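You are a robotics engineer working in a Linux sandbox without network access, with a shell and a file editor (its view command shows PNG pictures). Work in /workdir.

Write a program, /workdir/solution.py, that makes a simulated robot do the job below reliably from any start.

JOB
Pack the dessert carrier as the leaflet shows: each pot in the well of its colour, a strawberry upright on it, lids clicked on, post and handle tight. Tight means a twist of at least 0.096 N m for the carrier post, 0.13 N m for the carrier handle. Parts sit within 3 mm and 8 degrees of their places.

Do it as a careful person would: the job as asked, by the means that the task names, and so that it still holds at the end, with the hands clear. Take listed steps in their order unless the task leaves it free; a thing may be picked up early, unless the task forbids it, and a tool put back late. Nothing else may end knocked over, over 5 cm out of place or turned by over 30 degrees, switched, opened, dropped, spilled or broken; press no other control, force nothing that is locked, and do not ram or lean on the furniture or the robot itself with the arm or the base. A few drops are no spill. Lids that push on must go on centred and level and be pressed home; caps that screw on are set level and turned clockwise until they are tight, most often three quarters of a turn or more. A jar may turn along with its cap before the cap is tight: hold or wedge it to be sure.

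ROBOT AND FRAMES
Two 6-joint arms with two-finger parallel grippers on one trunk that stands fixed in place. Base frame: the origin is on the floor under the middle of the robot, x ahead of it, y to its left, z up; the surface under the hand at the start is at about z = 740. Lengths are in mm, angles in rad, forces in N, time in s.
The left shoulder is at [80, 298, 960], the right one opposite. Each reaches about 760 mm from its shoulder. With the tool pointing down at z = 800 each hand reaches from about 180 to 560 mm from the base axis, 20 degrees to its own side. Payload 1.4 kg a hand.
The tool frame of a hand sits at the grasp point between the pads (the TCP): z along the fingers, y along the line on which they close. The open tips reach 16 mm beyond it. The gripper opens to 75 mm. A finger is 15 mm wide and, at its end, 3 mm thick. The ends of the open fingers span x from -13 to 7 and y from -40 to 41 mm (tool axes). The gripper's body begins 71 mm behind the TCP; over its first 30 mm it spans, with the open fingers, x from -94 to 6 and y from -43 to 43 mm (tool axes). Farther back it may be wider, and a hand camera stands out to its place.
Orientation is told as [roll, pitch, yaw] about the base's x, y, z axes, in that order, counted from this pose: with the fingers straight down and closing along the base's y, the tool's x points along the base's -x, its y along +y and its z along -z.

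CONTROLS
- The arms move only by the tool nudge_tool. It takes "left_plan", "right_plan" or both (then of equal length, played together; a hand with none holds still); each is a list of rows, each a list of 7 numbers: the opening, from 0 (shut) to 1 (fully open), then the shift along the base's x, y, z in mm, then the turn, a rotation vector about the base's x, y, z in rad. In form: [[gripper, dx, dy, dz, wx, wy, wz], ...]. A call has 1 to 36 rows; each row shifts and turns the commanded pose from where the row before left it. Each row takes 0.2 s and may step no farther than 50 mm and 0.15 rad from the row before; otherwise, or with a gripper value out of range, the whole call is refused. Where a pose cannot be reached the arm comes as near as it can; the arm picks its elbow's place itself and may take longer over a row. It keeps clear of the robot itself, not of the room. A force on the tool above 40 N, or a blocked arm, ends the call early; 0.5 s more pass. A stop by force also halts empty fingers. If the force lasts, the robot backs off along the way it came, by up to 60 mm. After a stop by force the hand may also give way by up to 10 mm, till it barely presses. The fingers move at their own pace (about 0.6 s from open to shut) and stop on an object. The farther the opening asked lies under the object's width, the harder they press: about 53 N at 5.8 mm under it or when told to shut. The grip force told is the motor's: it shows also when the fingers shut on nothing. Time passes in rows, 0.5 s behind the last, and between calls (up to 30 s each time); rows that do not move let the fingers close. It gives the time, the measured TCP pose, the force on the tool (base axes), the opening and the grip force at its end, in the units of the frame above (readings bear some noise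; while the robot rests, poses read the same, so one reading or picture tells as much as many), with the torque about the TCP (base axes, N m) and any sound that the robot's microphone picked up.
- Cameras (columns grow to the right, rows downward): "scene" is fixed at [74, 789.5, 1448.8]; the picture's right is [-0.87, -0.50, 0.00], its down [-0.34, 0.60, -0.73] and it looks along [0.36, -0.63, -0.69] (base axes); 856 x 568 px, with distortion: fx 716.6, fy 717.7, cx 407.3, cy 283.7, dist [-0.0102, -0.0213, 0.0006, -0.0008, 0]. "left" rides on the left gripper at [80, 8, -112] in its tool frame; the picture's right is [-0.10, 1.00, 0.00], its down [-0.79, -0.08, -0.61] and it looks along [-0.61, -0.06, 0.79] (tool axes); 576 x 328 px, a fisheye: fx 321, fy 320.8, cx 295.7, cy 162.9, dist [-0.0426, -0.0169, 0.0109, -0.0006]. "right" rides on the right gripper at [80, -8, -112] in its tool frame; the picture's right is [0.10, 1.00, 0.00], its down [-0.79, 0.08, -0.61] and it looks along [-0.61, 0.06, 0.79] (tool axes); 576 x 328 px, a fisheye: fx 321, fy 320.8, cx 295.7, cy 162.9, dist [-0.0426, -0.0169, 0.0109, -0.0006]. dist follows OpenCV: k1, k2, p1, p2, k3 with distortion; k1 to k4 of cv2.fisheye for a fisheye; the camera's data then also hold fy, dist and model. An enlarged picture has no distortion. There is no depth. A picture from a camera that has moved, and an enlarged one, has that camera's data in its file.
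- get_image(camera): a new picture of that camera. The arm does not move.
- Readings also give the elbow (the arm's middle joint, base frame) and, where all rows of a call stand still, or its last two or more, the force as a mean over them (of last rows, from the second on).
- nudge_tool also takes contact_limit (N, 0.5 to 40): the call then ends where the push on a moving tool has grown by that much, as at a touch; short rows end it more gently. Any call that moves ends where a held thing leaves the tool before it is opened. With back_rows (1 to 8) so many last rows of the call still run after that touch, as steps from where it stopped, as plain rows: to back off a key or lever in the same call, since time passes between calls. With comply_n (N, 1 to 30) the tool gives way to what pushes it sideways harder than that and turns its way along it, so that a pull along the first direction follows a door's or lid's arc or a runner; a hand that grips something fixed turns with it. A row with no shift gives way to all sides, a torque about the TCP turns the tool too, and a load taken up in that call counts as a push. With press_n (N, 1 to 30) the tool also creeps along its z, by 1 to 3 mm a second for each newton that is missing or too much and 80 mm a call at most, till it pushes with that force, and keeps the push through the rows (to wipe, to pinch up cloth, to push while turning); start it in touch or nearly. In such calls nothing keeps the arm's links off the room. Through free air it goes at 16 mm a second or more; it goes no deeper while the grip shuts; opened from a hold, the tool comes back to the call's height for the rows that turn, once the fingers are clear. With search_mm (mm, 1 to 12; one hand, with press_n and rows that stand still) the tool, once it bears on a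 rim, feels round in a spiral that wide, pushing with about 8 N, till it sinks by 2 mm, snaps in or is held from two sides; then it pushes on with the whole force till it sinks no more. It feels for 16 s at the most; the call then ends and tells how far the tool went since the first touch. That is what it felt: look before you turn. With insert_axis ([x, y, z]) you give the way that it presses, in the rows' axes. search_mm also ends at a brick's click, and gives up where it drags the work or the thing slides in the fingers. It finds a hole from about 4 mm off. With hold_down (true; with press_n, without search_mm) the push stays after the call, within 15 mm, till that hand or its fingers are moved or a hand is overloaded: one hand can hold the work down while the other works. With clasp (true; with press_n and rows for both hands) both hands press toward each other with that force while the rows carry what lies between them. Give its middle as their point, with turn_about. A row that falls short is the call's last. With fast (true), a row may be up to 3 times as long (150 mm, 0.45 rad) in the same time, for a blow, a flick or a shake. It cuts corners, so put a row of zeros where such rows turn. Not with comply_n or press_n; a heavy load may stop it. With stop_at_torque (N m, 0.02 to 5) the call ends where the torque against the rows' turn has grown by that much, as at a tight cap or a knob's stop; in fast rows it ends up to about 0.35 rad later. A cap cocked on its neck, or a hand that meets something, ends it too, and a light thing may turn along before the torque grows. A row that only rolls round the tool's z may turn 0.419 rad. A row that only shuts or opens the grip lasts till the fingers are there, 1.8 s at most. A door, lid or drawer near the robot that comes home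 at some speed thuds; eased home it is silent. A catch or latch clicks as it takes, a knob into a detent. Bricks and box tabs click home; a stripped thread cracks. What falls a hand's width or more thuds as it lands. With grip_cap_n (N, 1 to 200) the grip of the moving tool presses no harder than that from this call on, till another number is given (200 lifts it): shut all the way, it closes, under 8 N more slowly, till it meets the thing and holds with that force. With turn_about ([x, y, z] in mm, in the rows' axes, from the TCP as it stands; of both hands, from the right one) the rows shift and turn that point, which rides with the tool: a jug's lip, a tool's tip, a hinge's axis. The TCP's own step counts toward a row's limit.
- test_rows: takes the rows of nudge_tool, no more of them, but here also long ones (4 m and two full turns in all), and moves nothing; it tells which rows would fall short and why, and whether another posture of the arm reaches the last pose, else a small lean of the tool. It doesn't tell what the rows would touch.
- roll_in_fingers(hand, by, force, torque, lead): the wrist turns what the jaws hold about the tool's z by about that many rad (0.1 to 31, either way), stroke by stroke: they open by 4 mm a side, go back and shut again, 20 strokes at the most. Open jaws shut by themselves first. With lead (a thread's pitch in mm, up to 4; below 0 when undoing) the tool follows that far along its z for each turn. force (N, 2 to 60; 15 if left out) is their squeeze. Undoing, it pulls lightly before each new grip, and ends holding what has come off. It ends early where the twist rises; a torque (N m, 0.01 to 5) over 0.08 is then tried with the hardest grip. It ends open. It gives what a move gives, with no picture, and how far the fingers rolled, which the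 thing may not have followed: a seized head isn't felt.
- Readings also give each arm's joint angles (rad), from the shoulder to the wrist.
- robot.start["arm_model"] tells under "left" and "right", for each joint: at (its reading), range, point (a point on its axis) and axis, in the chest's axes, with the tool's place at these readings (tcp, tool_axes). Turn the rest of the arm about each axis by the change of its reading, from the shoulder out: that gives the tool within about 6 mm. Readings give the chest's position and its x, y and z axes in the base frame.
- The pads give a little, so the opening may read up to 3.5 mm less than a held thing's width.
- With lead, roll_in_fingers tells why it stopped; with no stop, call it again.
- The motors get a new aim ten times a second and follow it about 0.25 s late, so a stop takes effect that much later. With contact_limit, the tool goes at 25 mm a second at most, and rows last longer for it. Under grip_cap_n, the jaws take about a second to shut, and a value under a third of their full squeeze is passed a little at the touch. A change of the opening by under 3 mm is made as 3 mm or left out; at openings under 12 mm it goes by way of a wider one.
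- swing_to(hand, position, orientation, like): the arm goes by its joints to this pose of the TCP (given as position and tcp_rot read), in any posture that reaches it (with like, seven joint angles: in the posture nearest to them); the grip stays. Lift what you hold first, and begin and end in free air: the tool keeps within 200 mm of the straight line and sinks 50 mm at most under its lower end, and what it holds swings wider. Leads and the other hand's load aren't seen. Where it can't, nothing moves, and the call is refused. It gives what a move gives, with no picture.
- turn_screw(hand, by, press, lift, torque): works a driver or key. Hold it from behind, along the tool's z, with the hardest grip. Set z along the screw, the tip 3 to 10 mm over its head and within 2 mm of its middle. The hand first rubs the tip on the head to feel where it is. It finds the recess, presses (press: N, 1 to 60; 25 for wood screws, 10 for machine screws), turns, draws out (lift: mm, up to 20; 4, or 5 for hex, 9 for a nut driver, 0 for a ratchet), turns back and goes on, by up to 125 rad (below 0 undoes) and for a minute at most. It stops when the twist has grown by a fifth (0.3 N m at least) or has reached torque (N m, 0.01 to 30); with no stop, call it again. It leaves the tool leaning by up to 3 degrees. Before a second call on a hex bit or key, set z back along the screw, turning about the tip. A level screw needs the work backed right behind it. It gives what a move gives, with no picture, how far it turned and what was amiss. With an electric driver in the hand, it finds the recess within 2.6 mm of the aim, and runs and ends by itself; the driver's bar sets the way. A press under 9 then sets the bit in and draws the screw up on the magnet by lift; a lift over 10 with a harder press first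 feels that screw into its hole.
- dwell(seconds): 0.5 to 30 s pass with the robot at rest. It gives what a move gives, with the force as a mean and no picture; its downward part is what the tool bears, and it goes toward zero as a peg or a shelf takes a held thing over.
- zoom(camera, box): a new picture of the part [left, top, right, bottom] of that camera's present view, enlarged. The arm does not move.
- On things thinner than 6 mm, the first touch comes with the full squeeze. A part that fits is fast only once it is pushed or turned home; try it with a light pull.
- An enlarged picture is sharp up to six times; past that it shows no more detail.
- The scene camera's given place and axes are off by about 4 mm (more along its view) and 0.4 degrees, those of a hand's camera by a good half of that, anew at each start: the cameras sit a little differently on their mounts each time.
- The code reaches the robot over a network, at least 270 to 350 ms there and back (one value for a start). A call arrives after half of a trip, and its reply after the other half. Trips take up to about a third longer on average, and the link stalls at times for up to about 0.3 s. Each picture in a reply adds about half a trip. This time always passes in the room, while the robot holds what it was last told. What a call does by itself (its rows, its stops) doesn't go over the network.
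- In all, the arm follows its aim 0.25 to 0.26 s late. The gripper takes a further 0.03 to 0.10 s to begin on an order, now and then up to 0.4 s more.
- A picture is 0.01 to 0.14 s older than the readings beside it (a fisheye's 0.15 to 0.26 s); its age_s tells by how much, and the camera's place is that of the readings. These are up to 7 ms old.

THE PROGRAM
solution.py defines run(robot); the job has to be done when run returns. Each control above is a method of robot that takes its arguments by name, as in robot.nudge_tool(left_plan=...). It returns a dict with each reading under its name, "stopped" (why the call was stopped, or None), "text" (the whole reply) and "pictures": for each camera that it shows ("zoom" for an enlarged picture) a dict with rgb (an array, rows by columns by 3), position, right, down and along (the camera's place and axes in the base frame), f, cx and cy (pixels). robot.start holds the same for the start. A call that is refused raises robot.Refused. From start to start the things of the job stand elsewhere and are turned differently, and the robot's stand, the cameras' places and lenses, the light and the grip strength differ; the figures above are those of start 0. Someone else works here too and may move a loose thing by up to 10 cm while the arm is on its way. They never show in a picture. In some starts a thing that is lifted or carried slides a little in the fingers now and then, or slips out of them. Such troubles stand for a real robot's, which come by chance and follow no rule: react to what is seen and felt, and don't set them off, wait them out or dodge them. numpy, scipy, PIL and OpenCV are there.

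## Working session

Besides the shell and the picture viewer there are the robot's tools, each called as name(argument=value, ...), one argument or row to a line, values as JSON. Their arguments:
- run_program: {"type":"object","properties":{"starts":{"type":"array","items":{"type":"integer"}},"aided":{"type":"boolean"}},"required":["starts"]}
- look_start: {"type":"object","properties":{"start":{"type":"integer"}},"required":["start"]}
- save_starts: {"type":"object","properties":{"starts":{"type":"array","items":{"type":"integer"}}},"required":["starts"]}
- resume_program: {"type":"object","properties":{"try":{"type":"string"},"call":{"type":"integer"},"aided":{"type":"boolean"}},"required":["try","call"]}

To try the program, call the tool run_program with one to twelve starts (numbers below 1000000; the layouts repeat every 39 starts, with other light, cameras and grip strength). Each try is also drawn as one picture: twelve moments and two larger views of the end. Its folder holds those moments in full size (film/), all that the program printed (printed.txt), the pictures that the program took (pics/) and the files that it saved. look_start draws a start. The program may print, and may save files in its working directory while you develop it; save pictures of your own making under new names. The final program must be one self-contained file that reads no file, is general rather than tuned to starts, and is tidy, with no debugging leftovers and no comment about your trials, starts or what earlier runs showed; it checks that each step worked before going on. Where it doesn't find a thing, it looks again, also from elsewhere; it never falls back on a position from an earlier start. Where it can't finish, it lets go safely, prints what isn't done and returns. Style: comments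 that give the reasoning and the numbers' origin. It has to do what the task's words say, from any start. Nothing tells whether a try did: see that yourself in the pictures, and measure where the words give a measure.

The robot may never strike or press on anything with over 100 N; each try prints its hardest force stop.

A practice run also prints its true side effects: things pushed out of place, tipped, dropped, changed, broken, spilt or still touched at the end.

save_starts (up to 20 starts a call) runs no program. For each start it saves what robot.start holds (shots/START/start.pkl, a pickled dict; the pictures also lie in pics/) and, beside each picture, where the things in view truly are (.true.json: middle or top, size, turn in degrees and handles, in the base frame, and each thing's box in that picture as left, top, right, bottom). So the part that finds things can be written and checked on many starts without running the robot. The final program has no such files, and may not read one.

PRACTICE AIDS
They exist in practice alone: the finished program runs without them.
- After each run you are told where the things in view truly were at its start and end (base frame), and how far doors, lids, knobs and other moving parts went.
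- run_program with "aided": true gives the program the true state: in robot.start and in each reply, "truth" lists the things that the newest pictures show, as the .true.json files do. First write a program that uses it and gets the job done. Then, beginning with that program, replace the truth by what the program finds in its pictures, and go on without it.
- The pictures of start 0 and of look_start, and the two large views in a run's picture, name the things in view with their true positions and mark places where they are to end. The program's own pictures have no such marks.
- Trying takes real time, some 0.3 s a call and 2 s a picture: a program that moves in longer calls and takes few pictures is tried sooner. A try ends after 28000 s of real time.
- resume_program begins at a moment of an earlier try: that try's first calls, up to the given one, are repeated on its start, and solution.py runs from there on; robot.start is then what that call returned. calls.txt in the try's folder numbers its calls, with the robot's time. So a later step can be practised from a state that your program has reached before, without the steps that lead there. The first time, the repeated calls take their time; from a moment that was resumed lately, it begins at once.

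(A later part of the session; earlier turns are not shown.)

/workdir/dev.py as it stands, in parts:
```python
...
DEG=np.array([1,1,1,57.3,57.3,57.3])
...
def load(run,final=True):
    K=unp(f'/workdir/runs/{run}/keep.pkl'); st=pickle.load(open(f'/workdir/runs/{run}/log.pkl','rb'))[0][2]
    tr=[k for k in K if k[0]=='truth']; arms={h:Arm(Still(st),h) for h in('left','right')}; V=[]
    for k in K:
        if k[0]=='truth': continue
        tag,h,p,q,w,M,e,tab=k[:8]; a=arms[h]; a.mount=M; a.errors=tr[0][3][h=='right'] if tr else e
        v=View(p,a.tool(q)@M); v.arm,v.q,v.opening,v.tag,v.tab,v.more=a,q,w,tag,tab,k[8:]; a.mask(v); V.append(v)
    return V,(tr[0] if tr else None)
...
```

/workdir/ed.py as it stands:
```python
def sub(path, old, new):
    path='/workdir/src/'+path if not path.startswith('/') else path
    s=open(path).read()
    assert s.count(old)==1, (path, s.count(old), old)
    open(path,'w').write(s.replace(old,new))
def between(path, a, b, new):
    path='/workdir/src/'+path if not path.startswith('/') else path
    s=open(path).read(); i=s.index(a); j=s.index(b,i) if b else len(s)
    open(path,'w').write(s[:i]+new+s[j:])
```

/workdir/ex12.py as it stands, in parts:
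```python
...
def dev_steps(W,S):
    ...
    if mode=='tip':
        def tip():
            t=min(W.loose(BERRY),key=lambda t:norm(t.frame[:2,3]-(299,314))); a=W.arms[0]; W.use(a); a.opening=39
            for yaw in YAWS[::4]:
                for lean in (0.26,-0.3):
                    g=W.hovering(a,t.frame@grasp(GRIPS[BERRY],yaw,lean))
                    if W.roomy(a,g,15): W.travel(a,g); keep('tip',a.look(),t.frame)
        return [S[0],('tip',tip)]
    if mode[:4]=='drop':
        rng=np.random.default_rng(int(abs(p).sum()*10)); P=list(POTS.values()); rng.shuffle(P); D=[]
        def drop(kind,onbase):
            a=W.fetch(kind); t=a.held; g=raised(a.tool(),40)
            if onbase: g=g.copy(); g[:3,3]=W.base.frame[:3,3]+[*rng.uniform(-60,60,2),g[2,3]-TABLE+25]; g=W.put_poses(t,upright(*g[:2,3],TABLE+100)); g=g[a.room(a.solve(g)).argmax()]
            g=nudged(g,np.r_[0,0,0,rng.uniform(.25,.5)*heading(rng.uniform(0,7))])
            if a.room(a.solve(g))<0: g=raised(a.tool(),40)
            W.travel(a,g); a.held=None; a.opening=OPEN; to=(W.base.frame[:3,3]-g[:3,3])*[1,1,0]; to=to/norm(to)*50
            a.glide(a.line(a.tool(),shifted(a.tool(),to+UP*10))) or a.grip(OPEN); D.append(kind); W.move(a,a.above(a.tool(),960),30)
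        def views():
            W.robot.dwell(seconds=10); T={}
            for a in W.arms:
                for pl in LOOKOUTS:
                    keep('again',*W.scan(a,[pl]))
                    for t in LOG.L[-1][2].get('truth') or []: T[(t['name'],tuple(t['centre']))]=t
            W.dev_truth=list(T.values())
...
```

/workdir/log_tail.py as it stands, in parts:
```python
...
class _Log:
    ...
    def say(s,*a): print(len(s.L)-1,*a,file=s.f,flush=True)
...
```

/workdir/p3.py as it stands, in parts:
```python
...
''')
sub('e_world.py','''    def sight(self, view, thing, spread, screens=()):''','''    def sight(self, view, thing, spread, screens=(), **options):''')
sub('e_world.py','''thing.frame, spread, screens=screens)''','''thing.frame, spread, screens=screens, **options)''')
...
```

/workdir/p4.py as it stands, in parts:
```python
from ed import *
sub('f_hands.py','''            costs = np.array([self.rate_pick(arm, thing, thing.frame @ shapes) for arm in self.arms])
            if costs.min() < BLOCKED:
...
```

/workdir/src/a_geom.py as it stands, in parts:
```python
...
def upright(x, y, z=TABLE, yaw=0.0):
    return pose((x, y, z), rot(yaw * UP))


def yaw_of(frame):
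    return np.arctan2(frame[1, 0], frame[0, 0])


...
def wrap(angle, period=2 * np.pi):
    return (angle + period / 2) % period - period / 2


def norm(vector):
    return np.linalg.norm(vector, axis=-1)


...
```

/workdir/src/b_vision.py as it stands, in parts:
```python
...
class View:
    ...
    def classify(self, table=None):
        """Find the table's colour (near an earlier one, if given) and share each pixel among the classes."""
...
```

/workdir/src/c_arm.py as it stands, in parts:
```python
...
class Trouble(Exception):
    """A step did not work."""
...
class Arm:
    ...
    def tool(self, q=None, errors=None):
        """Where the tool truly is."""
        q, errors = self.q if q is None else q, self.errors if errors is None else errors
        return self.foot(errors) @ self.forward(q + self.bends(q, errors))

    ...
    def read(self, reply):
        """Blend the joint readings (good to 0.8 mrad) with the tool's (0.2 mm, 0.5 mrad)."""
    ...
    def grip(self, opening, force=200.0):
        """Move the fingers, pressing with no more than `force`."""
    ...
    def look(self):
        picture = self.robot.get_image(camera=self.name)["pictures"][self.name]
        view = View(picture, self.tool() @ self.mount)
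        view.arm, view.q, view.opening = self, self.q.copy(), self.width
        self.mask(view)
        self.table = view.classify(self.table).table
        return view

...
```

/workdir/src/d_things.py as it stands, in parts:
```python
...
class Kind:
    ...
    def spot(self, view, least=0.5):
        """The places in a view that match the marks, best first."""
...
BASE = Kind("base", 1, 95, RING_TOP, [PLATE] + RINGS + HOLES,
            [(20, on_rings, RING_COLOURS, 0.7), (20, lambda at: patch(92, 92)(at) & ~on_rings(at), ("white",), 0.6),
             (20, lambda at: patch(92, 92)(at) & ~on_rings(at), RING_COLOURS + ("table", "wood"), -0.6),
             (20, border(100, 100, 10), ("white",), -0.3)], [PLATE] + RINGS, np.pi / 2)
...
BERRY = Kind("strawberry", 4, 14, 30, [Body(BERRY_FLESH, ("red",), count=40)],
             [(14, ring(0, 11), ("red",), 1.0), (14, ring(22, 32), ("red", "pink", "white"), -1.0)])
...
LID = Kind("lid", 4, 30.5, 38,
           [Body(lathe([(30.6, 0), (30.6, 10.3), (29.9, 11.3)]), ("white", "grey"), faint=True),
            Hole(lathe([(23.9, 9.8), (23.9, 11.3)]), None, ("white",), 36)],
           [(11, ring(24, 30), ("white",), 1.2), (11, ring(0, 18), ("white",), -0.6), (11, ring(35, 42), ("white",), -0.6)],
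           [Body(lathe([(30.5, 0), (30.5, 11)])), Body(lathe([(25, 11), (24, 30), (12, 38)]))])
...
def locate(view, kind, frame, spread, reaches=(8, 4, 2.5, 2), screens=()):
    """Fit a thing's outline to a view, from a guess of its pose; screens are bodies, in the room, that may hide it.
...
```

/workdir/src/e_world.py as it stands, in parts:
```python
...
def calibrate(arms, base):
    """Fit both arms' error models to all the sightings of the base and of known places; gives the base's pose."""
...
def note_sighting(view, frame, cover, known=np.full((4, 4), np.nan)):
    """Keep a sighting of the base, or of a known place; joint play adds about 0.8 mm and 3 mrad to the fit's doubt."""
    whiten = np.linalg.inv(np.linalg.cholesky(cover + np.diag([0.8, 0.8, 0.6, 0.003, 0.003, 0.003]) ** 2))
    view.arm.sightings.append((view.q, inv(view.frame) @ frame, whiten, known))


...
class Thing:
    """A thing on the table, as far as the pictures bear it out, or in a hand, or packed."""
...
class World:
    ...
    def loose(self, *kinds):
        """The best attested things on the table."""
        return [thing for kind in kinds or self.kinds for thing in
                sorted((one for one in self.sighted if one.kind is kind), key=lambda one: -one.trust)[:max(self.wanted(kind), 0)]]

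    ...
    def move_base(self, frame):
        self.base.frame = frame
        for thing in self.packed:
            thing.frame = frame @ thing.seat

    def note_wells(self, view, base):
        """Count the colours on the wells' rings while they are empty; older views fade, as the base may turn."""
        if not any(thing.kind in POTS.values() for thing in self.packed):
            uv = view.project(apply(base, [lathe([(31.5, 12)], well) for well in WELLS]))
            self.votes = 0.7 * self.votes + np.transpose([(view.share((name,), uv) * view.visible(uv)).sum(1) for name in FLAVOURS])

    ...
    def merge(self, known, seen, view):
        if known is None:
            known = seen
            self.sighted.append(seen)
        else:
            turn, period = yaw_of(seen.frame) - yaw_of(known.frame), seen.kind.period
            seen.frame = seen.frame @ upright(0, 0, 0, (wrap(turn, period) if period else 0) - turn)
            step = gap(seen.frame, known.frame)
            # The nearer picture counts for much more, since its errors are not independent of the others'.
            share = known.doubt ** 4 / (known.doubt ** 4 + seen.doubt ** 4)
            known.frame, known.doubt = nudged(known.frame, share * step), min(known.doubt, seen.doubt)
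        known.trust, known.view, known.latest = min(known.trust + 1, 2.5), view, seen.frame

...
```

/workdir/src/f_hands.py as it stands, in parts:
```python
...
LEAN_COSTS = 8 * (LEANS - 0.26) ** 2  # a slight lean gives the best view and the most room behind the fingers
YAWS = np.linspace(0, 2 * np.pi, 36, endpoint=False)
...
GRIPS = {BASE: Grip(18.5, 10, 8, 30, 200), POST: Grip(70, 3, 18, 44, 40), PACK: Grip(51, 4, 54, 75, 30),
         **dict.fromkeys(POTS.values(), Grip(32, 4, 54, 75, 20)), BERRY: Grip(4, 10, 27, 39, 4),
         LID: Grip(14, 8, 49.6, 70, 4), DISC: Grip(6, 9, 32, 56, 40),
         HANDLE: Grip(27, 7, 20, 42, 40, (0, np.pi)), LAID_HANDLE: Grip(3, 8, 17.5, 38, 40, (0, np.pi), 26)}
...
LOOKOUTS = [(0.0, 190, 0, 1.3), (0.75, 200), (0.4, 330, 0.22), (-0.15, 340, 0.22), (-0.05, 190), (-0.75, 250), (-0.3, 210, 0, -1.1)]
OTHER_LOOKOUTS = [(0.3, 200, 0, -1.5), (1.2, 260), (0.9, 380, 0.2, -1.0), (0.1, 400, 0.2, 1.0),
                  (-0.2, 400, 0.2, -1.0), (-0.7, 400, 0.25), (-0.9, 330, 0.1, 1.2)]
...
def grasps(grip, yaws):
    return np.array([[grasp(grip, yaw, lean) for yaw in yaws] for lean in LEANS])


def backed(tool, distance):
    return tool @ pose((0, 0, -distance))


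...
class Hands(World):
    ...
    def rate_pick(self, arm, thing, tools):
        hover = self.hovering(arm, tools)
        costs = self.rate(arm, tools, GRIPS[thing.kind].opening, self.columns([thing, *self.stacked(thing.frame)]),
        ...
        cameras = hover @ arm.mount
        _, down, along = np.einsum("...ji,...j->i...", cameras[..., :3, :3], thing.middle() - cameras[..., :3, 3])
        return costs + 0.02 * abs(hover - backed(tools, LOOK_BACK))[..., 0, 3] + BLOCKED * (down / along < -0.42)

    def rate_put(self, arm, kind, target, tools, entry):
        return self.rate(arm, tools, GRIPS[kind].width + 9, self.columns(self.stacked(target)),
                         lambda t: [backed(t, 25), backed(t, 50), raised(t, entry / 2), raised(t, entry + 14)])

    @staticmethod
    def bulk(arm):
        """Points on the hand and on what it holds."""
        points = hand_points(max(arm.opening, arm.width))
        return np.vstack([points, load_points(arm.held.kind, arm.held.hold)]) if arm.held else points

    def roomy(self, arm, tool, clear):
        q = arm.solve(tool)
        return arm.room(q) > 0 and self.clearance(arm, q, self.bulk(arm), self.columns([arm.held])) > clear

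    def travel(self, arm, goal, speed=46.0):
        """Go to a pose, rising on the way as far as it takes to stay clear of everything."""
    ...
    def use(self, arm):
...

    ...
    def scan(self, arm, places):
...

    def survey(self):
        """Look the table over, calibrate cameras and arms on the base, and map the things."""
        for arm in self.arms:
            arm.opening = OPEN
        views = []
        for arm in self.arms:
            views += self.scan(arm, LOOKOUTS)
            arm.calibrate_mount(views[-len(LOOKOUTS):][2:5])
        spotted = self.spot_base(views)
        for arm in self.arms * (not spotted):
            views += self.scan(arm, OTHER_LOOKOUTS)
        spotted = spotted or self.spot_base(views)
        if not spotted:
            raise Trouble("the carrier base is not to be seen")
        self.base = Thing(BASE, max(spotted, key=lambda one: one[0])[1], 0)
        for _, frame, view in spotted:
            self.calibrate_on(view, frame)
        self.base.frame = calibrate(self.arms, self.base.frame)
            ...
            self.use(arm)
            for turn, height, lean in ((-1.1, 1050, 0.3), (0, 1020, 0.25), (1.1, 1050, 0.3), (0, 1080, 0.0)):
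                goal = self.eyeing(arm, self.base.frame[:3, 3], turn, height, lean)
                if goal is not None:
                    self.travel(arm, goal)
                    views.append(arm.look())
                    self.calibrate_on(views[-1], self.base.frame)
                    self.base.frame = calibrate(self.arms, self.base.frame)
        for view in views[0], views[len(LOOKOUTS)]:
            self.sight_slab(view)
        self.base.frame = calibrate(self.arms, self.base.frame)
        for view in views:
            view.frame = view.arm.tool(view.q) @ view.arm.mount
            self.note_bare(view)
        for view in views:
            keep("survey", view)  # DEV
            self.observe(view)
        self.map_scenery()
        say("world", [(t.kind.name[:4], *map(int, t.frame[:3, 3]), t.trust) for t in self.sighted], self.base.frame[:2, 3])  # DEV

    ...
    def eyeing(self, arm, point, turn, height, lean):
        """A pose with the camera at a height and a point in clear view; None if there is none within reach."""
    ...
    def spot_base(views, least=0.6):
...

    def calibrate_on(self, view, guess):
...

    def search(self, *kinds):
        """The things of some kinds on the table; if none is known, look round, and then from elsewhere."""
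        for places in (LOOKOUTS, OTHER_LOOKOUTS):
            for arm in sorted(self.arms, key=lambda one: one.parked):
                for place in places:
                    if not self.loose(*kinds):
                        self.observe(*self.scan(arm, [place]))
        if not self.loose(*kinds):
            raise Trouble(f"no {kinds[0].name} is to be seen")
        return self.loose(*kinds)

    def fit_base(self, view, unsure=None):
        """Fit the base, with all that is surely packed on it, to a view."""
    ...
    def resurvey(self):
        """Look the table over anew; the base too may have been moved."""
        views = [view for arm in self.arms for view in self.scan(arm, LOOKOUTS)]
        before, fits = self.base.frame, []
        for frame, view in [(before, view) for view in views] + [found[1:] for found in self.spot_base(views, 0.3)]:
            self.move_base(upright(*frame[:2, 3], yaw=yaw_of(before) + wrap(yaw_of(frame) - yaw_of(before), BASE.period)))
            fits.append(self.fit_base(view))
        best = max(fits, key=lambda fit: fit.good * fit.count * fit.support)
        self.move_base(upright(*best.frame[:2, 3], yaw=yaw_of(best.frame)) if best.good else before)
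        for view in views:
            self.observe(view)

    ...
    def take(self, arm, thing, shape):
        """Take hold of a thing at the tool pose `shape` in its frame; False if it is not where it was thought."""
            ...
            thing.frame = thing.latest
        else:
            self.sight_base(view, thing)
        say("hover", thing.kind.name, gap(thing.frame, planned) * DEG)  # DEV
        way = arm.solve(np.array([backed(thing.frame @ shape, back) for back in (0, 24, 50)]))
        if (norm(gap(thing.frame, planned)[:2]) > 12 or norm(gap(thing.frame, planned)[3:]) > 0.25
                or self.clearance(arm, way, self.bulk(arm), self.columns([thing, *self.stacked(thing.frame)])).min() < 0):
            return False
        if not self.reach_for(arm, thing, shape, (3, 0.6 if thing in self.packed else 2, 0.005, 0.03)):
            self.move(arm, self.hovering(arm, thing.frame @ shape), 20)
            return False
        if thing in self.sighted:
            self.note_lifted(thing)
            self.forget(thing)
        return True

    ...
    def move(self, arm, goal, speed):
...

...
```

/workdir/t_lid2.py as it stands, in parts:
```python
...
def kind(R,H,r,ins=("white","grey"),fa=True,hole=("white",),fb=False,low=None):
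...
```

View /workdir/v/a.png

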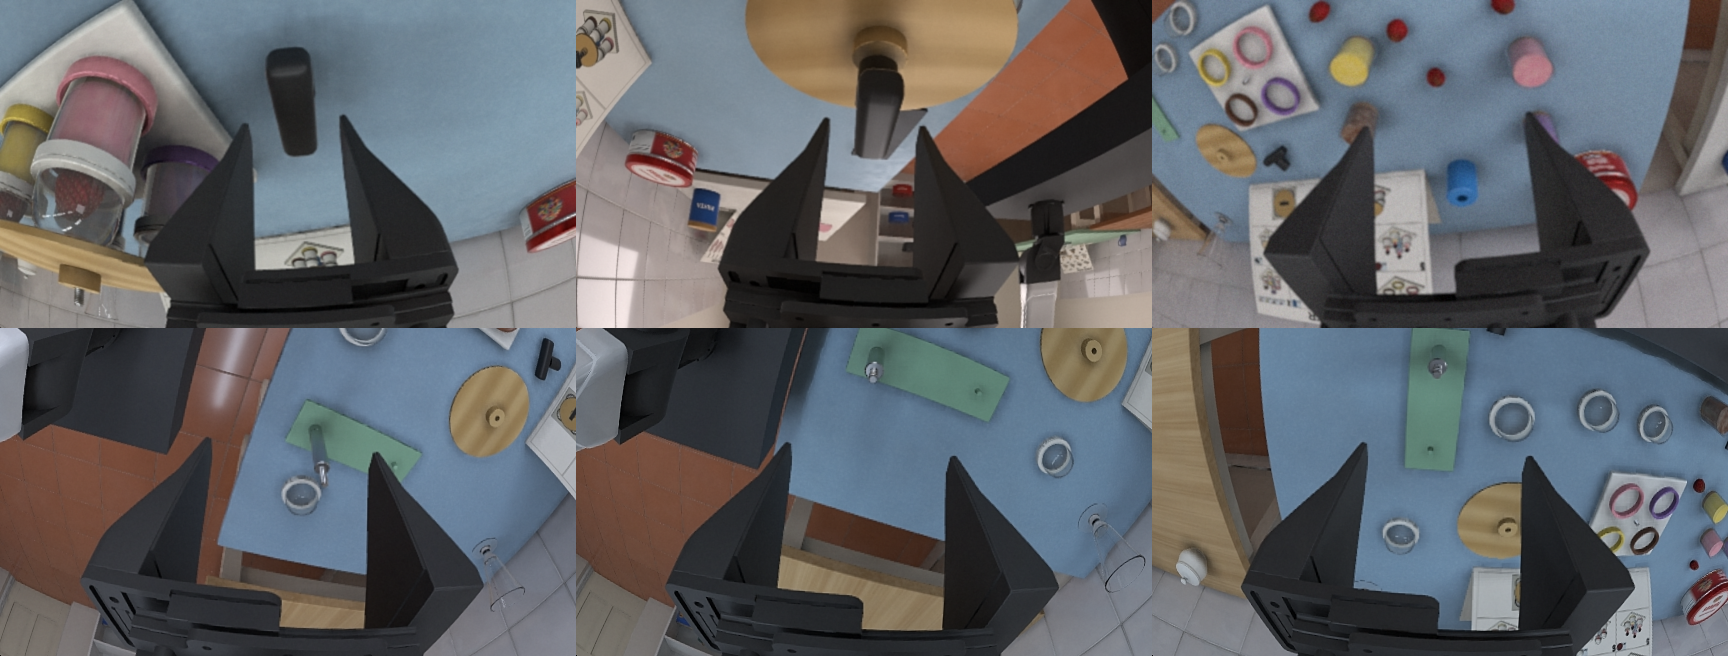

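```bash
cd /workdir && cat > t_a.py <<'E'
exec(open('dev.py').read())
V,_=load('026_start13')
for i,v in enumerate(V[:22]):
    if v.arm.name=='right':
        v.arm.errors*=0; v.frame=v.arm.tool(v.q)@v.arm.mount
        v.classify(v.tab); s=BASE.spot(v,0.2)
        if s:
            f=locate(v,BASE,s[0][1],(20,20,.15,.15),(12,8,5,3,2)); print(i,round(s[0][0],2),s[0][1][:2,3],round(f.support,2),f.count,f.x*DEG)
E
python3 t_a.py; cat ed.py
```

```text
7 0.24 [ 820. -180.] 0.39 28 [7.88 4.82 9.86 1.49 2.83 2.06]
8 0.38 [ 792. -196.] 0.13 51 [10.6   1.03 15.69 -1.93 -1.74  2.66]
9 0.44 [ 844. -232.] 0.04 9 [ 0.13 -3.31 -2.54 -1.07  0.25  0.33]
10 0.54 [532. 112.] 0.78 309 [ -9.95 -21.45  20.62   3.17  -5.22  -3.79]
11 0.58 [536. 108.] 0.66 147 [ 0.51 -3.45  9.33  4.66 -5.75  3.02]
12 0.55 [516. 120.] 0.74 202 [-13.53 -10.13  26.56   5.43  -3.32   2.93]
13 0.52 [836.  52.] 0.06 21 [ 5.84  0.98  9.    1.91  2.44 -1.31]
18 0.77 [480. 120.] 0.76 297 [-6.08  1.28  3.38  7.12  0.5   3.15]
19 0.56 [508. 112.] 0.88 334 [-10.13  -5.89  19.97   5.53  -3.44   3.63]
20 0.5 [828.  48.] 0.06 22 [1.11 4.31 8.66 0.98 2.3  0.44]
21 0.45 [848.   0.] 0.08 23 [-10.4  -11.95 -12.64   3.5   -3.9   -0.4 ]
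def sub(path, old, new):
    path='/workdir/src/'+path if not path.startswith('/') else path
    s=open(path).read()
    assert s.count(old)==1, (path, s.count(old), old)
    open(path,'w').write(s.replace(old,new))
def between(path, a, b, new):
    path='/workdir/src/'+path if not path.startswith('/') else path
    s=open(path).read(); i=s.index(a); j=s.index(b,i) if b else len(s)
    open(path,'w').write(s[:i]+new+s[j:])
```

```bash
cd /workdir && cp -r src src_bak18 && python3 - <<'E'
from ed import *
between('f_hands.py','        spotted = self.spot_base(views)\n','        for view in views[0], views[len(LOOKOUTS)]:','''        self.calibrate_on(views)
        for arm in self.arms:
            if not self.base:
                views += self.scan(arm, OTHER_LOOKOUTS)
                self.calibrate_on(views[-len(OTHER_LOOKOUTS):])
        if not self.base:
            raise Trouble("the carrier base is not to be seen")
        for arm in self.arms:
            self.use(arm)
            for turn, height, lean in ((-1.1, 1050, 0.3), (0, 1020, 0.25), (1.1, 1050, 0.3), (0, 1080, 0.0)):
                goal = self.eyeing(arm, self.base.frame[:3, 3], turn, height, lean)
                if goal is not None:
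                    self.travel(arm, goal)
                    views.append(arm.look())
                    self.calibrate_on(views[-1:])
''')
between('f_hands.py','    @staticmethod\n    def spot_base','    def search(self','''    def calibrate_on(self, views):
        """Find the base in some views, by its colours or where it is thought to be, and refit the arms to it."""
        for view in views:
            guesses = [frame for _, frame in BASE.spot(view, 0.4)] + ([self.base.frame] if self.base else [])
            fits = [locate(view, BASE, guess, (20, 20, 0.15, 0.15), (12, 8, 5, 3, 2)) for guess in guesses]
            fit = max((fit for fit in fits if fit.support > 0.5 and fit.count > 100), key=lambda fit: fit.score, default=None)
            say("cal", view.arm.name, fit and (round(fit.support, 2), fit.count, fit.x * DEG))  # DEV
            if fit:
                self.base = self.base or Thing(BASE, upright(*fit.frame[:2, 3], yaw=yaw_of(fit.frame)), 0)
                frame = aligned(fit.frame, self.base.frame, BASE.period)
                note_sighting(view, frame, fit.cover)
                self.note_wells(view, frame)
        if self.base:
            self.base.frame = calibrate(self.arms, self.base.frame)

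''')
sub('f_hands.py','''        for frame, view in [(before, view) for view in views] + [found[1:] for found in self.spot_base(views, 0.3)]:
            self.move_base(upright(*frame[:2, 3], yaw=yaw_of(before) + wrap(yaw_of(frame) - yaw_of(before), BASE.period)))
            fits.append(self.fit_base(view))
''','''        for view in views:
            for frame in [before] + [frame for _, frame in BASE.spot(view, 0.3)[:1]]:
                self.move_base(aligned(frame, before, BASE.period))
                fits.append(self.fit_base(view))
''')
sub('e_world.py','''            turn, period = yaw_of(seen.frame) - yaw_of(known.frame), seen.kind.period
            seen.frame = seen.frame @ upright(0, 0, 0, (wrap(turn, period) if period else 0) - turn)
''','''            seen.frame = aligned(seen.frame, known.frame, seen.kind.period)
''')
sub('a_geom.py','''def norm(vector):''','''def aligned(frame, like, period):
    """Of the poses in which a thing looks the same, turned by whole periods (None: by any angle), the nearest to `like`."""
    turn = yaw_of(frame) - yaw_of(like)
    return frame @ upright(0, 0, 0, (wrap(turn, period) if period else 0) - turn)


def norm(vector):''')
sub('f_hands.py','(3, 0.6 if thing in self.packed else 2, 0.005, 0.03)','(3, 0.6 if thing in self.packed and thing.kind is BERRY else 2, 0.005, 0.03)')
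s=open('modes.py').read()
s=s.replace("    if mode[:4]=='drop':","""    if mode=='grip':
        def around_it(kind):
            t=min(W.loose(kind),key=lambda t:abs(norm(t.frame[:2,3]-W.arms[int(t.frame[1,3]<0)].root[:2])-370)); a=W.arms[int(t.frame[1,3]<0)]
            sh=grasps(GRIPS[kind],YAWS); c=W.rate_pick(a,t,t.frame@sh)+LEAN_COSTS[:,None]; g=sh[np.unravel_index(c.argmin(),c.shape)]
            W.take(a,t,g); a.held=None; return a,a.width
        def row(a,w,n=1,**k):
            for j in range(1):
                r=W.robot.nudge_tool(**{{a.name+'_plan':[[w/75,0,0,.1*(-1)**i,0,0,0] for i in range(2*n)] if n else [[w/75,0,0,0,0,0,0]]}},**k); a.read(r)
            return f"{{a.width}}/{{a.squeeze}}"
        def wait(a): a.read(W.robot.dwell(seconds=.5)); return f"{{a.width}}/{{a.squeeze}}"
        def exp(kind):
            a,w=around_it(kind); say('EXP',kind.name,w)
            for cap in (1,2,3):
                for d in (4,6,8,10):
                    row(a,w+d,0); say('E cap',cap,d,row(a,0,1,grip_cap_n=cap),wait(a),wait(a))
            row(a,w+6,0); say('E up',row(a,0,0,grip_cap_n=1),*[row(a,0,0,grip_cap_n=c) for c in (1,2,3,4,2,1)])
            for d in (1.2,.9,.6,.3,0,-.3):
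                row(a,w+5,0,grip_cap_n=200); say('E pos',d,row(a,w+d,0),wait(a))
            a.grip(GRIPS[kind].opening); W.move(a,backed(a.tool(),60),16)
        return [S[0],('e1',lambda:exp(BERRY)),('e2',lambda:exp(LID)),S[-1]]
    if mode[:4]=='drop':""")
open('modes.py','w').write(s)
E
python3 modes.py "{**{s:'find' for s in range(39)},0:'grip',1:'grip'}" 2 && ./mk.sh ex12.py
```

```text
2259 solution.py
```

run_program(
  starts=[0,1,2,3,4,5,6,7,8,13],
)

```text
start 0: the program ran to its end; ended at 395 s after 221 calls; force stops 0; side effects: none; picture: runs/027_start0/film.png
truly, at the start (base frame, mm): carrier base middle [488.0, 64.0, 754.0], turned -92.0 degrees; strawberry fluff pot middle [663.0, 312.0, 770.0], turned -180.0 degrees; small strawberry middle [439.0, 270.0, 755.0], turned -127.0 degrees; lemon fluff pot middle [571.0, 352.0, 770.0], turned -135.0 degrees; small strawberry middle [432.0, 215.0, 755.0], turned -5.0 degrees; chocolate fluff pot middle [645.0, 6.0, 770.0], turned 83.0 degrees; small strawberry middle [565.0, 448.0, 755.0], turned -69.0 degrees; blueberry fluff pot middle [357.0, 500.0, 770.0], turned -40.0 degrees; small strawberry middle [318.0, 46.0, 755.0], turned -50.0 degrees; cool pack middle [485.0, 478.0, 774.0], turned 92.0 degrees; keeper disc middle [699.0, -265.0, 749.0], turned -178.0 degrees; dome lid middle [324.0, -103.0, 759.0], turned -53.0 degrees; dome lid middle [561.0, -159.0, 759.0], turned -169.0 degrees; dome lid middle [437.0, -160.0, 759.0], turned 138.0 degrees; dome lid middle [329.0, -231.0, 759.0], turned -142.0 degrees; carrier post middle [338.0, -329.0, 808.0], turned -96.0 degrees
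truly, at the end (base frame, mm): carrier base middle [488.0, 64.0, 754.0], turned -92.0 degrees; strawberry fluff pot middle [663.0, 312.0, 770.0], turned -180.0 degrees; small strawberry middle [440.0, 271.0, 755.0], turned -126.0 degrees; lemon fluff pot middle [571.0, 352.0, 770.0], turned -135.0 degrees; small strawberry middle [432.0, 215.0, 755.0], turned -5.0 degrees; chocolate fluff pot middle [645.0, 6.0, 770.0], turned 83.0 degrees; small strawberry middle [565.0, 448.0, 755.0], turned -69.0 degrees; blueberry fluff pot middle [357.0, 500.0, 770.0], turned -40.0 degrees; small strawberry middle [318.0, 46.0, 755.0], turned -50.0 degrees; cool pack middle [485.0, 478.0, 774.0], turned 92.0 degrees; keeper disc middle [699.0, -265.0, 749.0], turned -178.0 degrees; dome lid middle [324.0, -103.0, 759.0], turned -53.0 degrees; dome lid middle [561.0, -159.0, 759.0], turned -169.0 degrees; dome lid middle [437.0, -159.0, 759.0], turned 138.0 degrees; dome lid middle [329.0, -231.0, 759.0], turned -142.0 degrees; carrier post middle [338.0, -329.0, 808.0], turned -96.0 degrees
The carrier is packed.
real 344 cpu 35 calls 222 MB 229

start 1: the program ran to its end; ended at 392 s after 220 calls; force stops 0; side effects: none; picture: runs/027_start1/film.png
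truly, at the start (base frame, mm): carrier base middle [363.0, 88.0, 754.0], turned -88.0 degrees; strawberry fluff pot middle [248.0, 574.0, 770.0], turned -8.0 degrees; small strawberry middle [389.0, 510.0, 755.0], turned -51.0 degrees; lemon fluff pot middle [524.0, 298.0, 770.0], turned 71.0 degrees; small strawberry middle [347.0, 458.0, 755.0], turned 175.0 degrees; chocolate fluff pot middle [410.0, 253.0, 770.0], turned -18.0 degrees; small strawberry middle [350.0, 345.0, 755.0], turned 62.0 degrees; blueberry fluff pot middle [529.0, 105.0, 770.0], turned 41.0 degrees; small strawberry middle [210.0, 177.0, 755.0], turned 49.0 degrees; cool pack middle [462.0, 442.0, 774.0], turned 11.0 degrees; keeper disc middle [497.0, -133.0, 749.0], turned -91.0 degrees; dome lid middle [241.0, -150.0, 759.0], turned -69.0 degrees; dome lid middle [240.0, -378.0, 759.0], turned 10.0 degrees; dome lid middle [356.0, -84.0, 759.0], turned -95.0 degrees; dome lid middle [200.0, 89.0, 759.0], turned -36.0 degrees; carrier post middle [244.0, -271.0, 808.0], turned -89.0 degrees
truly, at the end (base frame, mm): carrier base middle [363.0, 88.0, 754.0], turned -88.0 degrees; strawberry fluff pot middle [248.0, 574.0, 770.0], turned -8.0 degrees; small strawberry middle [389.0, 510.0, 755.0], turned -52.0 degrees; lemon fluff pot middle [524.0, 298.0, 770.0], turned 71.0 degrees; small strawberry middle [347.0, 458.0, 755.0], turned 175.0 degrees; chocolate fluff pot middle [410.0, 253.0, 770.0], turned -18.0 degrees; small strawberry middle [350.0, 345.0, 755.0], turned 62.0 degrees; blueberry fluff pot middle [529.0, 105.0, 770.0], turned 41.0 degrees; cool pack middle [462.0, 442.0, 774.0], turned 11.0 degrees; keeper disc middle [497.0, -133.0, 749.0], turned -91.0 degrees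; dome lid middle [241.0, -150.0, 759.0], turned -69.0 degrees; dome lid middle [240.0, -378.0, 759.0], turned 10.0 degrees; dome lid middle [357.0, -84.0, 759.0], turned -95.0 degrees; dome lid middle [200.0, 89.0, 759.0], turned -36.0 degrees; carrier post middle [244.0, -271.0, 808.0], turned -89.0 degrees; carrier handle middle [429.0, -362.0, 751.0], turned 72.0 degrees
The carrier is packed.
real 362 cpu 37 calls 221 MB 229

start 2: the program ran to its end; ended at 140 s after 49 calls; force stops 0; side effects: none; picture: runs/027_start2/film.png
truly, at the start (base frame, mm): carrier base middle [466.0, -43.0, 754.0], turned -87.0 degrees; strawberry fluff pot middle [619.0, -35.0, 770.0], turned 166.0 degrees; small strawberry middle [630.0, 261.0, 755.0], turned 112.0 degrees; lemon fluff pot middle [481.0, 231.0, 770.0], turned -100.0 degrees; small strawberry middle [315.0, 45.0, 755.0], turned -132.0 degrees; chocolate fluff pot middle [471.0, 122.0, 770.0], turned 20.0 degrees; small strawberry middle [511.0, 346.0, 755.0], turned -56.0 degrees; blueberry fluff pot middle [460.0, 420.0, 770.0], turned -91.0 degrees; small strawberry middle [297.0, -89.0, 755.0], turned -156.0 degrees; cool pack middle [611.0, 172.0, 774.0], turned -132.0 degrees; keeper disc middle [588.0, -255.0, 749.0], turned -91.0 degrees; dome lid middle [328.0, -236.0, 759.0], turned 174.0 degrees; dome lid middle [382.0, -541.0, 759.0], turned -159.0 degrees; dome lid middle [639.0, -119.0, 759.0], turned 0.0 degrees; dome lid middle [450.0, -322.0, 759.0], turned -73.0 degrees; carrier post middle [344.0, -420.0, 808.0], turned -90.0 degrees
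truly, at the end (base frame, mm): carrier base middle [466.0, -43.0, 754.0], turned -87.0 degrees; strawberry fluff pot middle [619.0, -35.0, 770.0], turned 166.0 degrees; small strawberry middle [630.0, 261.0, 755.0], turned 112.0 degrees; lemon fluff pot middle [481.0, 231.0, 770.0], turned -100.0 degrees; small strawberry middle [315.0, 45.0, 755.0], turned -132.0 degrees; chocolate fluff pot middle [471.0, 122.0, 770.0], turned 20.0 degrees; small strawberry middle [511.0, 346.0, 755.0], turned -56.0 degrees; blueberry fluff pot middle [460.0, 420.0, 770.0], turned -91.0 degrees; small strawberry middle [297.0, -89.0, 755.0], turned -156.0 degrees; cool pack middle [611.0, 172.0, 774.0], turned -132.0 degrees; keeper disc middle [588.0, -255.0, 749.0], turned -91.0 degrees; dome lid middle [328.0, -236.0, 759.0], turned 174.0 degrees; dome lid middle [382.0, -541.0, 759.0], turned -159.0 degrees; dome lid middle [639.0, -119.0, 759.0], turned 0.0 degrees; dome lid middle [450.0, -322.0, 759.0], turned -73.0 degrees; carrier post middle [344.0, -420.0, 808.0], turned -90.0 degrees
The carrier is packed.
real 196 cpu 33 calls 50 MB 218

start 3: the program ran to its end; ended at 135 s after 47 calls; force stops 0; side effects: none; picture: runs/027_start3/film.png
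truly, at the start (base frame, mm): carrier base middle [500.0, 105.0, 754.0], turned -64.0 degrees; strawberry fluff pot middle [319.0, 210.0, 770.0], turned -65.0 degrees; small strawberry middle [463.0, 410.0, 755.0], turned 5.0 degrees; lemon fluff pot middle [586.0, 415.0, 770.0], turned -20.0 degrees; small strawberry middle [298.0, 142.0, 755.0], turned -14.0 degrees; chocolate fluff pot middle [484.0, 312.0, 770.0], turned -15.0 degrees; small strawberry middle [299.0, 565.0, 755.0], turned -97.0 degrees; blueberry fluff pot middle [601.0, 311.0, 770.0], turned -80.0 degrees; small strawberry middle [329.0, 476.0, 761.0], turned 24.0 degrees; cool pack middle [462.0, 529.0, 774.0], turned -80.0 degrees; keeper disc middle [566.0, -146.0, 749.0], turned -91.0 degrees; dome lid middle [292.0, 31.0, 759.0], turned 142.0 degrees; dome lid middle [237.0, -63.0, 759.0], turned 92.0 degrees; dome lid middle [526.0, -312.0, 759.0], turned 47.0 degrees; dome lid middle [381.0, -112.0, 759.0], turned -122.0 degrees; carrier post middle [294.0, -270.0, 808.0], turned -90.0 degrees
truly, at the end (base frame, mm): carrier base middle [500.0, 105.0, 754.0], turned -64.0 degrees; strawberry fluff pot middle [319.0, 210.0, 770.0], turned -65.0 degrees; small strawberry middle [463.0, 410.0, 755.0], turned 5.0 degrees; lemon fluff pot middle [586.0, 415.0, 770.0], turned -20.0 degrees; small strawberry middle [298.0, 142.0, 755.0], turned -14.0 degrees; chocolate fluff pot middle [484.0, 312.0, 770.0], turned -15.0 degrees; small strawberry middle [299.0, 565.0, 755.0], turned -97.0 degrees; blueberry fluff pot middle [601.0, 311.0, 770.0], turned -80.0 degrees; small strawberry middle [329.0, 476.0, 761.0], turned 24.0 degrees; cool pack middle [462.0, 529.0, 774.0], turned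 -80.0 degrees; keeper disc middle [566.0, -146.0, 749.0], turned -91.0 degrees; dome lid middle [292.0, 31.0, 759.0], turned 142.0 degrees; dome lid middle [237.0, -63.0, 759.0], turned 92.0 degrees; dome lid middle [526.0, -312.0, 759.0], turned 47.0 degrees; dome lid middle [381.0, -112.0, 759.0], turned -122.0 degrees; carrier post middle [294.0, -270.0, 808.0], turned -90.0 degrees
The carrier is packed.
real 189 cpu 32 calls 48 MB 216

start 4: the program ran to its end; ended at 139 s after 49 calls; force stops 0; side effects: none; picture: runs/027_start4/film.png
truly, at the start (base frame, mm): carrier base middle [444.0, -79.0, 754.0], turned -90.0 degrees; strawberry fluff pot middle [515.0, 329.0, 770.0], turned 149.0 degrees; small strawberry middle [530.0, 203.0, 755.0], turned 131.0 degrees; lemon fluff pot middle [465.0, 111.0, 770.0], turned -95.0 degrees; small strawberry middle [390.0, 86.0, 755.0], turned -84.0 degrees; chocolate fluff pot middle [573.0, 77.0, 770.0], turned 134.0 degrees; small strawberry middle [437.0, 307.0, 755.0], turned 42.0 degrees; blueberry fluff pot middle [647.0, 340.0, 770.0], turned -160.0 degrees; small strawberry middle [447.0, 174.0, 755.0], turned -17.0 degrees; cool pack middle [735.0, 201.0, 774.0], turned -94.0 degrees; keeper disc middle [584.0, -275.0, 749.0], turned -90.0 degrees; dome lid middle [279.0, 22.0, 759.0], turned -42.0 degrees; dome lid middle [355.0, -522.0, 759.0], turned -14.0 degrees; dome lid middle [289.0, -151.0, 759.0], turned 142.0 degrees; dome lid middle [329.0, -249.0, 759.0], turned -77.0 degrees; carrier post middle [332.0, -409.0, 808.0], turned -94.0 degrees
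truly, at the end (base frame, mm): carrier base middle [444.0, -79.0, 754.0], turned -90.0 degrees; strawberry fluff pot middle [515.0, 329.0, 770.0], turned 149.0 degrees; small strawberry middle [530.0, 203.0, 755.0], turned 131.0 degrees; lemon fluff pot middle [465.0, 111.0, 770.0], turned -95.0 degrees; small strawberry middle [390.0, 86.0, 755.0], turned -84.0 degrees; chocolate fluff pot middle [573.0, 77.0, 770.0], turned 134.0 degrees; small strawberry middle [437.0, 307.0, 755.0], turned 42.0 degrees; blueberry fluff pot middle [647.0, 340.0, 770.0], turned -160.0 degrees; small strawberry middle [447.0, 174.0, 755.0], turned -17.0 degrees; cool pack middle [735.0, 201.0, 774.0], turned -94.0 degrees; keeper disc middle [584.0, -275.0, 749.0], turned -90.0 degrees; dome lid middle [279.0, 22.0, 759.0], turned -42.0 degrees; dome lid middle [355.0, -522.0, 759.0], turned -14.0 degrees; dome lid middle [289.0, -151.0, 759.0], turned 142.0 degrees; dome lid middle [329.0, -249.0, 759.0], turned -77.0 degrees; carrier post middle [332.0, -409.0, 808.0], turned -94.0 degrees
The carrier is packed.
real 193 cpu 31 calls 50 MB 218

start 5: the program ran to its end; ended at 144 s after 49 calls; force stops 0; side effects: none; picture: runs/027_start5/film.png
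truly, at the start (base frame, mm): carrier base middle [443.0, 56.0, 754.0], turned -149.0 degrees; strawberry fluff pot middle [251.0, 124.0, 770.0], turned -115.0 degrees; small strawberry middle [483.0, 381.0, 755.0], turned 88.0 degrees; lemon fluff pot middle [365.0, 304.0, 770.0], turned -156.0 degrees; small strawberry middle [182.0, 99.0, 755.0], turned -2.0 degrees; chocolate fluff pot middle [638.0, 262.0, 770.0], turned 120.0 degrees; small strawberry middle [378.0, 395.0, 755.0], turned 27.0 degrees; blueberry fluff pot middle [297.0, 549.0, 770.0], turned -140.0 degrees; small strawberry middle [299.0, 314.0, 750.0], turned -93.0 degrees; cool pack middle [482.0, 453.0, 774.0], turned -54.0 degrees; keeper disc middle [471.0, -181.0, 749.0], turned -96.0 degrees; dome lid middle [347.0, -418.0, 759.0], turned -135.0 degrees; dome lid middle [213.0, -234.0, 759.0], turned -94.0 degrees; dome lid middle [242.0, 34.0, 759.0], turned 176.0 degrees; dome lid middle [253.0, -139.0, 759.0], turned -108.0 degrees; carrier post middle [244.0, -324.0, 808.0], turned -90.0 degrees
truly, at the end (base frame, mm): carrier base middle [443.0, 56.0, 754.0], turned -149.0 degrees; strawberry fluff pot middle [251.0, 124.0, 770.0], turned -115.0 degrees; small strawberry middle [483.0, 381.0, 755.0], turned 88.0 degrees; lemon fluff pot middle [365.0, 304.0, 770.0], turned -156.0 degrees; small strawberry middle [182.0, 99.0, 755.0], turned -2.0 degrees; chocolate fluff pot middle [638.0, 262.0, 770.0], turned 120.0 degrees; small strawberry middle [378.0, 395.0, 755.0], turned 27.0 degrees; blueberry fluff pot middle [297.0, 549.0, 770.0], turned -140.0 degrees; small strawberry middle [299.0, 314.0, 750.0], turned -93.0 degrees; cool pack middle [482.0, 453.0, 774.0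], turned -54.0 degrees; keeper disc middle [471.0, -181.0, 749.0], turned -96.0 degrees; dome lid middle [347.0, -418.0, 759.0], turned -135.0 degrees; dome lid middle [213.0, -234.0, 759.0], turned -94.0 degrees; dome lid middle [242.0, 34.0, 759.0], turned 176.0 degrees; dome lid middle [253.0, -139.0, 759.0], turned -108.0 degrees; carrier post middle [244.0, -324.0, 808.0], turned -90.0 degrees
The carrier is packed.
real 180 cpu 35 calls 50 MB 219

start 6: the program ran to its end; ended at 145 s after 49 calls; force stops 0; side effects: none; picture: runs/027_start6/film.png
truly, at the start (base frame, mm): carrier base middle [477.0, 65.0, 754.0], turned -123.0 degrees; strawberry fluff pot middle [377.0, 295.0, 770.0], turned 27.0 degrees; small strawberry middle [396.0, 419.0, 755.0], turned 132.0 degrees; lemon fluff pot middle [291.0, 491.0, 770.0], turned 99.0 degrees; small strawberry middle [291.0, 183.0, 755.0], turned 1.0 degrees; chocolate fluff pot middle [603.0, 390.0, 770.0], turned -80.0 degrees; small strawberry middle [277.0, 122.0, 755.0], turned -86.0 degrees; blueberry fluff pot middle [497.0, 513.0, 770.0], turned -109.0 degrees; small strawberry middle [259.0, 415.0, 761.0], turned -7.0 degrees; cool pack middle [546.0, 270.0, 774.0], turned -29.0 degrees; keeper disc middle [543.0, -188.0, 749.0], turned -89.0 degrees; dome lid middle [284.0, -124.0, 759.0], turned -122.0 degrees; dome lid middle [289.0, -226.0, 759.0], turned -160.0 degrees; dome lid middle [289.0, -18.0, 759.0], turned -104.0 degrees; dome lid middle [387.0, -132.0, 759.0], turned -32.0 degrees; carrier post middle [372.0, -330.0, 808.0], turned -91.0 degrees
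truly, at the end (base frame, mm): carrier base middle [477.0, 65.0, 754.0], turned -123.0 degrees; strawberry fluff pot middle [377.0, 295.0, 770.0], turned 27.0 degrees; small strawberry middle [396.0, 419.0, 755.0], turned 132.0 degrees; lemon fluff pot middle [291.0, 491.0, 770.0], turned 99.0 degrees; small strawberry middle [291.0, 183.0, 755.0], turned 1.0 degrees; chocolate fluff pot middle [603.0, 390.0, 770.0], turned -80.0 degrees; small strawberry middle [277.0, 122.0, 755.0], turned -86.0 degrees; blueberry fluff pot middle [497.0, 513.0, 770.0], turned -109.0 degrees; small strawberry middle [259.0, 415.0, 761.0], turned -7.0 degrees; cool pack middle [546.0, 270.0, 774.0], turned -29.0 degrees; keeper disc middle [543.0, -188.0, 749.0], turned -89.0 degrees; dome lid middle [284.0, -124.0, 759.0], turned -122.0 degrees; dome lid middle [289.0, -226.0, 759.0], turned -160.0 degrees; dome lid middle [289.0, -18.0, 759.0], turned -104.0 degrees; dome lid middle [387.0, -132.0, 759.0], turned -32.0 degrees; carrier post middle [372.0, -330.0, 808.0], turned -91.0 degrees
The carrier is packed.
real 196 cpu 36 calls 50 MB 219

start 7: the program ran to its end; ended at 141 s after 49 calls; force stops 0; side effects: none; picture: runs/027_start7/film.png
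truly, at the start (base frame, mm): carrier base middle [424.0, 50.0, 754.0], turned -90.0 degrees; strawberry fluff pot middle [381.0, 239.0, 770.0], turned -172.0 degrees; small strawberry middle [337.0, 533.0, 755.0], turned 42.0 degrees; lemon fluff pot middle [561.0, 241.0, 770.0], turned 179.0 degrees; small strawberry middle [227.0, 372.0, 755.0], turned -117.0 degrees; chocolate fluff pot middle [425.0, 464.0, 770.0], turned 52.0 degrees; small strawberry middle [581.0, 155.0, 755.0], turned 17.0 degrees; blueberry fluff pot middle [530.0, 373.0, 770.0], turned 58.0 degrees; small strawberry middle [290.0, 172.0, 755.0], turned 81.0 degrees; cool pack middle [397.0, 375.0, 774.0], turned 3.0 degrees; keeper disc middle [534.0, -175.0, 749.0], turned -90.0 degrees; dome lid middle [365.0, -109.0, 759.0], turned -88.0 degrees; dome lid middle [364.0, -189.0, 759.0], turned -3.0 degrees; dome lid middle [262.0, 66.0, 759.0], turned -27.0 degrees; dome lid middle [270.0, -70.0, 759.0], turned -167.0 degrees; carrier post middle [355.0, -320.0, 808.0], turned -97.0 degrees
truly, at the end (base frame, mm): carrier base middle [424.0, 50.0, 754.0], turned -90.0 degrees; strawberry fluff pot middle [381.0, 239.0, 770.0], turned -172.0 degrees; small strawberry middle [337.0, 533.0, 755.0], turned 42.0 degrees; lemon fluff pot middle [561.0, 241.0, 770.0], turned 179.0 degrees; small strawberry middle [227.0, 372.0, 755.0], turned -117.0 degrees; chocolate fluff pot middle [425.0, 464.0, 770.0], turned 52.0 degrees; small strawberry middle [581.0, 155.0, 755.0], turned 17.0 degrees; blueberry fluff pot middle [530.0, 373.0, 770.0], turned 58.0 degrees; small strawberry middle [290.0, 172.0, 755.0], turned 81.0 degrees; cool pack middle [397.0, 375.0, 774.0], turned 3.0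 degrees; keeper disc middle [534.0, -175.0, 749.0], turned -90.0 degrees; dome lid middle [365.0, -109.0, 759.0], turned -88.0 degrees; dome lid middle [364.0, -189.0, 759.0], turned -3.0 degrees; dome lid middle [262.0, 66.0, 759.0], turned -27.0 degrees; dome lid middle [270.0, -70.0, 759.0], turned -167.0 degrees; carrier post middle [355.0, -320.0, 808.0], turned -97.0 degrees
The carrier is packed.
real 187 cpu 36 calls 50 MB 219

start 8: the program ran to its end; ended at 141 s after 49 calls; force stops 0; side effects: none; picture: runs/027_start8/film.png
truly, at the start (base frame, mm): carrier base middle [375.0, -35.0, 754.0], turned -55.0 degrees; strawberry fluff pot middle [319.0, 392.0, 770.0], turned 106.0 degrees; small strawberry middle [405.0, 167.0, 755.0], turned 113.0 degrees; lemon fluff pot middle [532.0, 290.0, 770.0], turned -57.0 degrees; small strawberry middle [331.0, 208.0, 761.0], turned -43.0 degrees; chocolate fluff pot middle [530.0, 202.0, 770.0], turned 109.0 degrees; small strawberry middle [406.0, 347.0, 755.0], turned 98.0 degrees; blueberry fluff pot middle [566.0, 83.0, 770.0], turned -14.0 degrees; small strawberry middle [240.0, 144.0, 755.0], turned 15.0 degrees; cool pack middle [466.0, 431.0, 774.0], turned -56.0 degrees; keeper disc middle [560.0, -286.0, 749.0], turned -91.0 degrees; dome lid middle [241.0, -230.0, 759.0], turned 107.0 degrees; dome lid middle [282.0, -340.0, 759.0], turned -97.0 degrees; dome lid middle [380.0, -216.0, 759.0], turned -90.0 degrees; dome lid middle [405.0, -320.0, 759.0], turned 50.0 degrees; carrier post middle [358.0, -481.0, 808.0], turned -71.0 degrees
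truly, at the end (base frame, mm): carrier base middle [375.0, -35.0, 754.0], turned -55.0 degrees; small strawberry middle [405.0, 167.0, 755.0], turned 113.0 degrees; lemon fluff pot middle [532.0, 290.0, 770.0], turned -57.0 degrees; small strawberry middle [331.0, 208.0, 761.0], turned -43.0 degrees; chocolate fluff pot middle [530.0, 202.0, 770.0], turned 109.0 degrees; small strawberry middle [406.0, 347.0, 755.0], turned 98.0 degrees; blueberry fluff pot middle [566.0, 83.0, 770.0], turned -14.0 degrees; small strawberry middle [240.0, 144.0, 755.0], turned 15.0 degrees; cool pack middle [466.0, 431.0, 774.0], turned -56.0 degrees; keeper disc middle [560.0, -286.0, 749.0], turned -91.0 degrees; dome lid middle [241.0, -230.0, 759.0], turned 107.0 degrees; dome lid middle [282.0, -340.0, 759.0], turned -97.0 degrees; dome lid middle [380.0, -216.0, 759.0], turned -90.0 degrees; dome lid middle [405.0, -320.0, 759.0], turned 50.0 degrees; carrier post middle [358.0, -481.0, 808.0], turned -71.0 degrees; carrier handle middle [436.0, -461.0, 759.0], turned -4.0 degrees
The carrier is packed.
real 198 cpu 31 calls 50 MB 218

start 13: the program ran to its end; ended at 142 s after 49 calls; force stops 0; side effects: none; picture: runs/027_start13/film.png
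truly, at the start (base frame, mm): carrier base middle [493.0, 71.0, 754.0], turned -86.0 degrees; strawberry fluff pot middle [394.0, 274.0, 770.0], turned -129.0 degrees; small strawberry middle [339.0, 132.0, 755.0], turned -58.0 degrees; lemon fluff pot middle [407.0, 396.0, 770.0], turned -103.0 degrees; small strawberry middle [274.0, 118.0, 755.0], turned -78.0 degrees; chocolate fluff pot middle [635.0, 265.0, 770.0], turned 24.0 degrees; small strawberry middle [329.0, 539.0, 755.0], turned 136.0 degrees; blueberry fluff pot middle [534.0, 384.0, 770.0], turned 10.0 degrees; small strawberry middle [360.0, -1.0, 755.0], turned -167.0 degrees; cool pack middle [487.0, 253.0, 774.0], turned 144.0 degrees; keeper disc middle [550.0, -178.0, 749.0], turned -98.0 degrees; dome lid middle [347.0, -93.0, 759.0], turned -78.0 degrees; dome lid middle [281.0, -189.0, 759.0], turned -37.0 degrees; dome lid middle [272.0, 40.0, 759.0], turned 38.0 degrees; dome lid middle [403.0, -200.0, 759.0], turned 101.0 degrees; carrier post middle [365.0, -373.0, 808.0], turned -79.0 degrees
truly, at the end (base frame, mm): carrier base middle [493.0, 71.0, 754.0], turned -86.0 degrees; strawberry fluff pot middle [394.0, 274.0, 770.0], turned -129.0 degrees; small strawberry middle [339.0, 132.0, 755.0], turned -58.0 degrees; lemon fluff pot middle [407.0, 396.0, 770.0], turned -103.0 degrees; small strawberry middle [274.0, 118.0, 755.0], turned -78.0 degrees; chocolate fluff pot middle [635.0, 265.0, 770.0], turned 24.0 degrees; small strawberry middle [329.0, 539.0, 755.0], turned 136.0 degrees; blueberry fluff pot middle [534.0, 384.0, 770.0], turned 10.0 degrees; small strawberry middle [360.0, -1.0, 755.0], turned -167.0 degrees; cool pack middle [487.0, 253.0, 774.0], turned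 144.0 degrees; keeper disc middle [550.0, -178.0, 749.0], turned -98.0 degrees; dome lid middle [347.0, -93.0, 759.0], turned -78.0 degrees; dome lid middle [281.0, -189.0, 759.0], turned -37.0 degrees; dome lid middle [272.0, 40.0, 759.0], turned 38.0 degrees; dome lid middle [403.0, -200.0, 759.0], turned 101.0 degrees; carrier post middle [365.0, -373.0, 808.0], turned -79.0 degrees
The carrier is packed.
real 198 cpu 36 calls 50 MB 221
```

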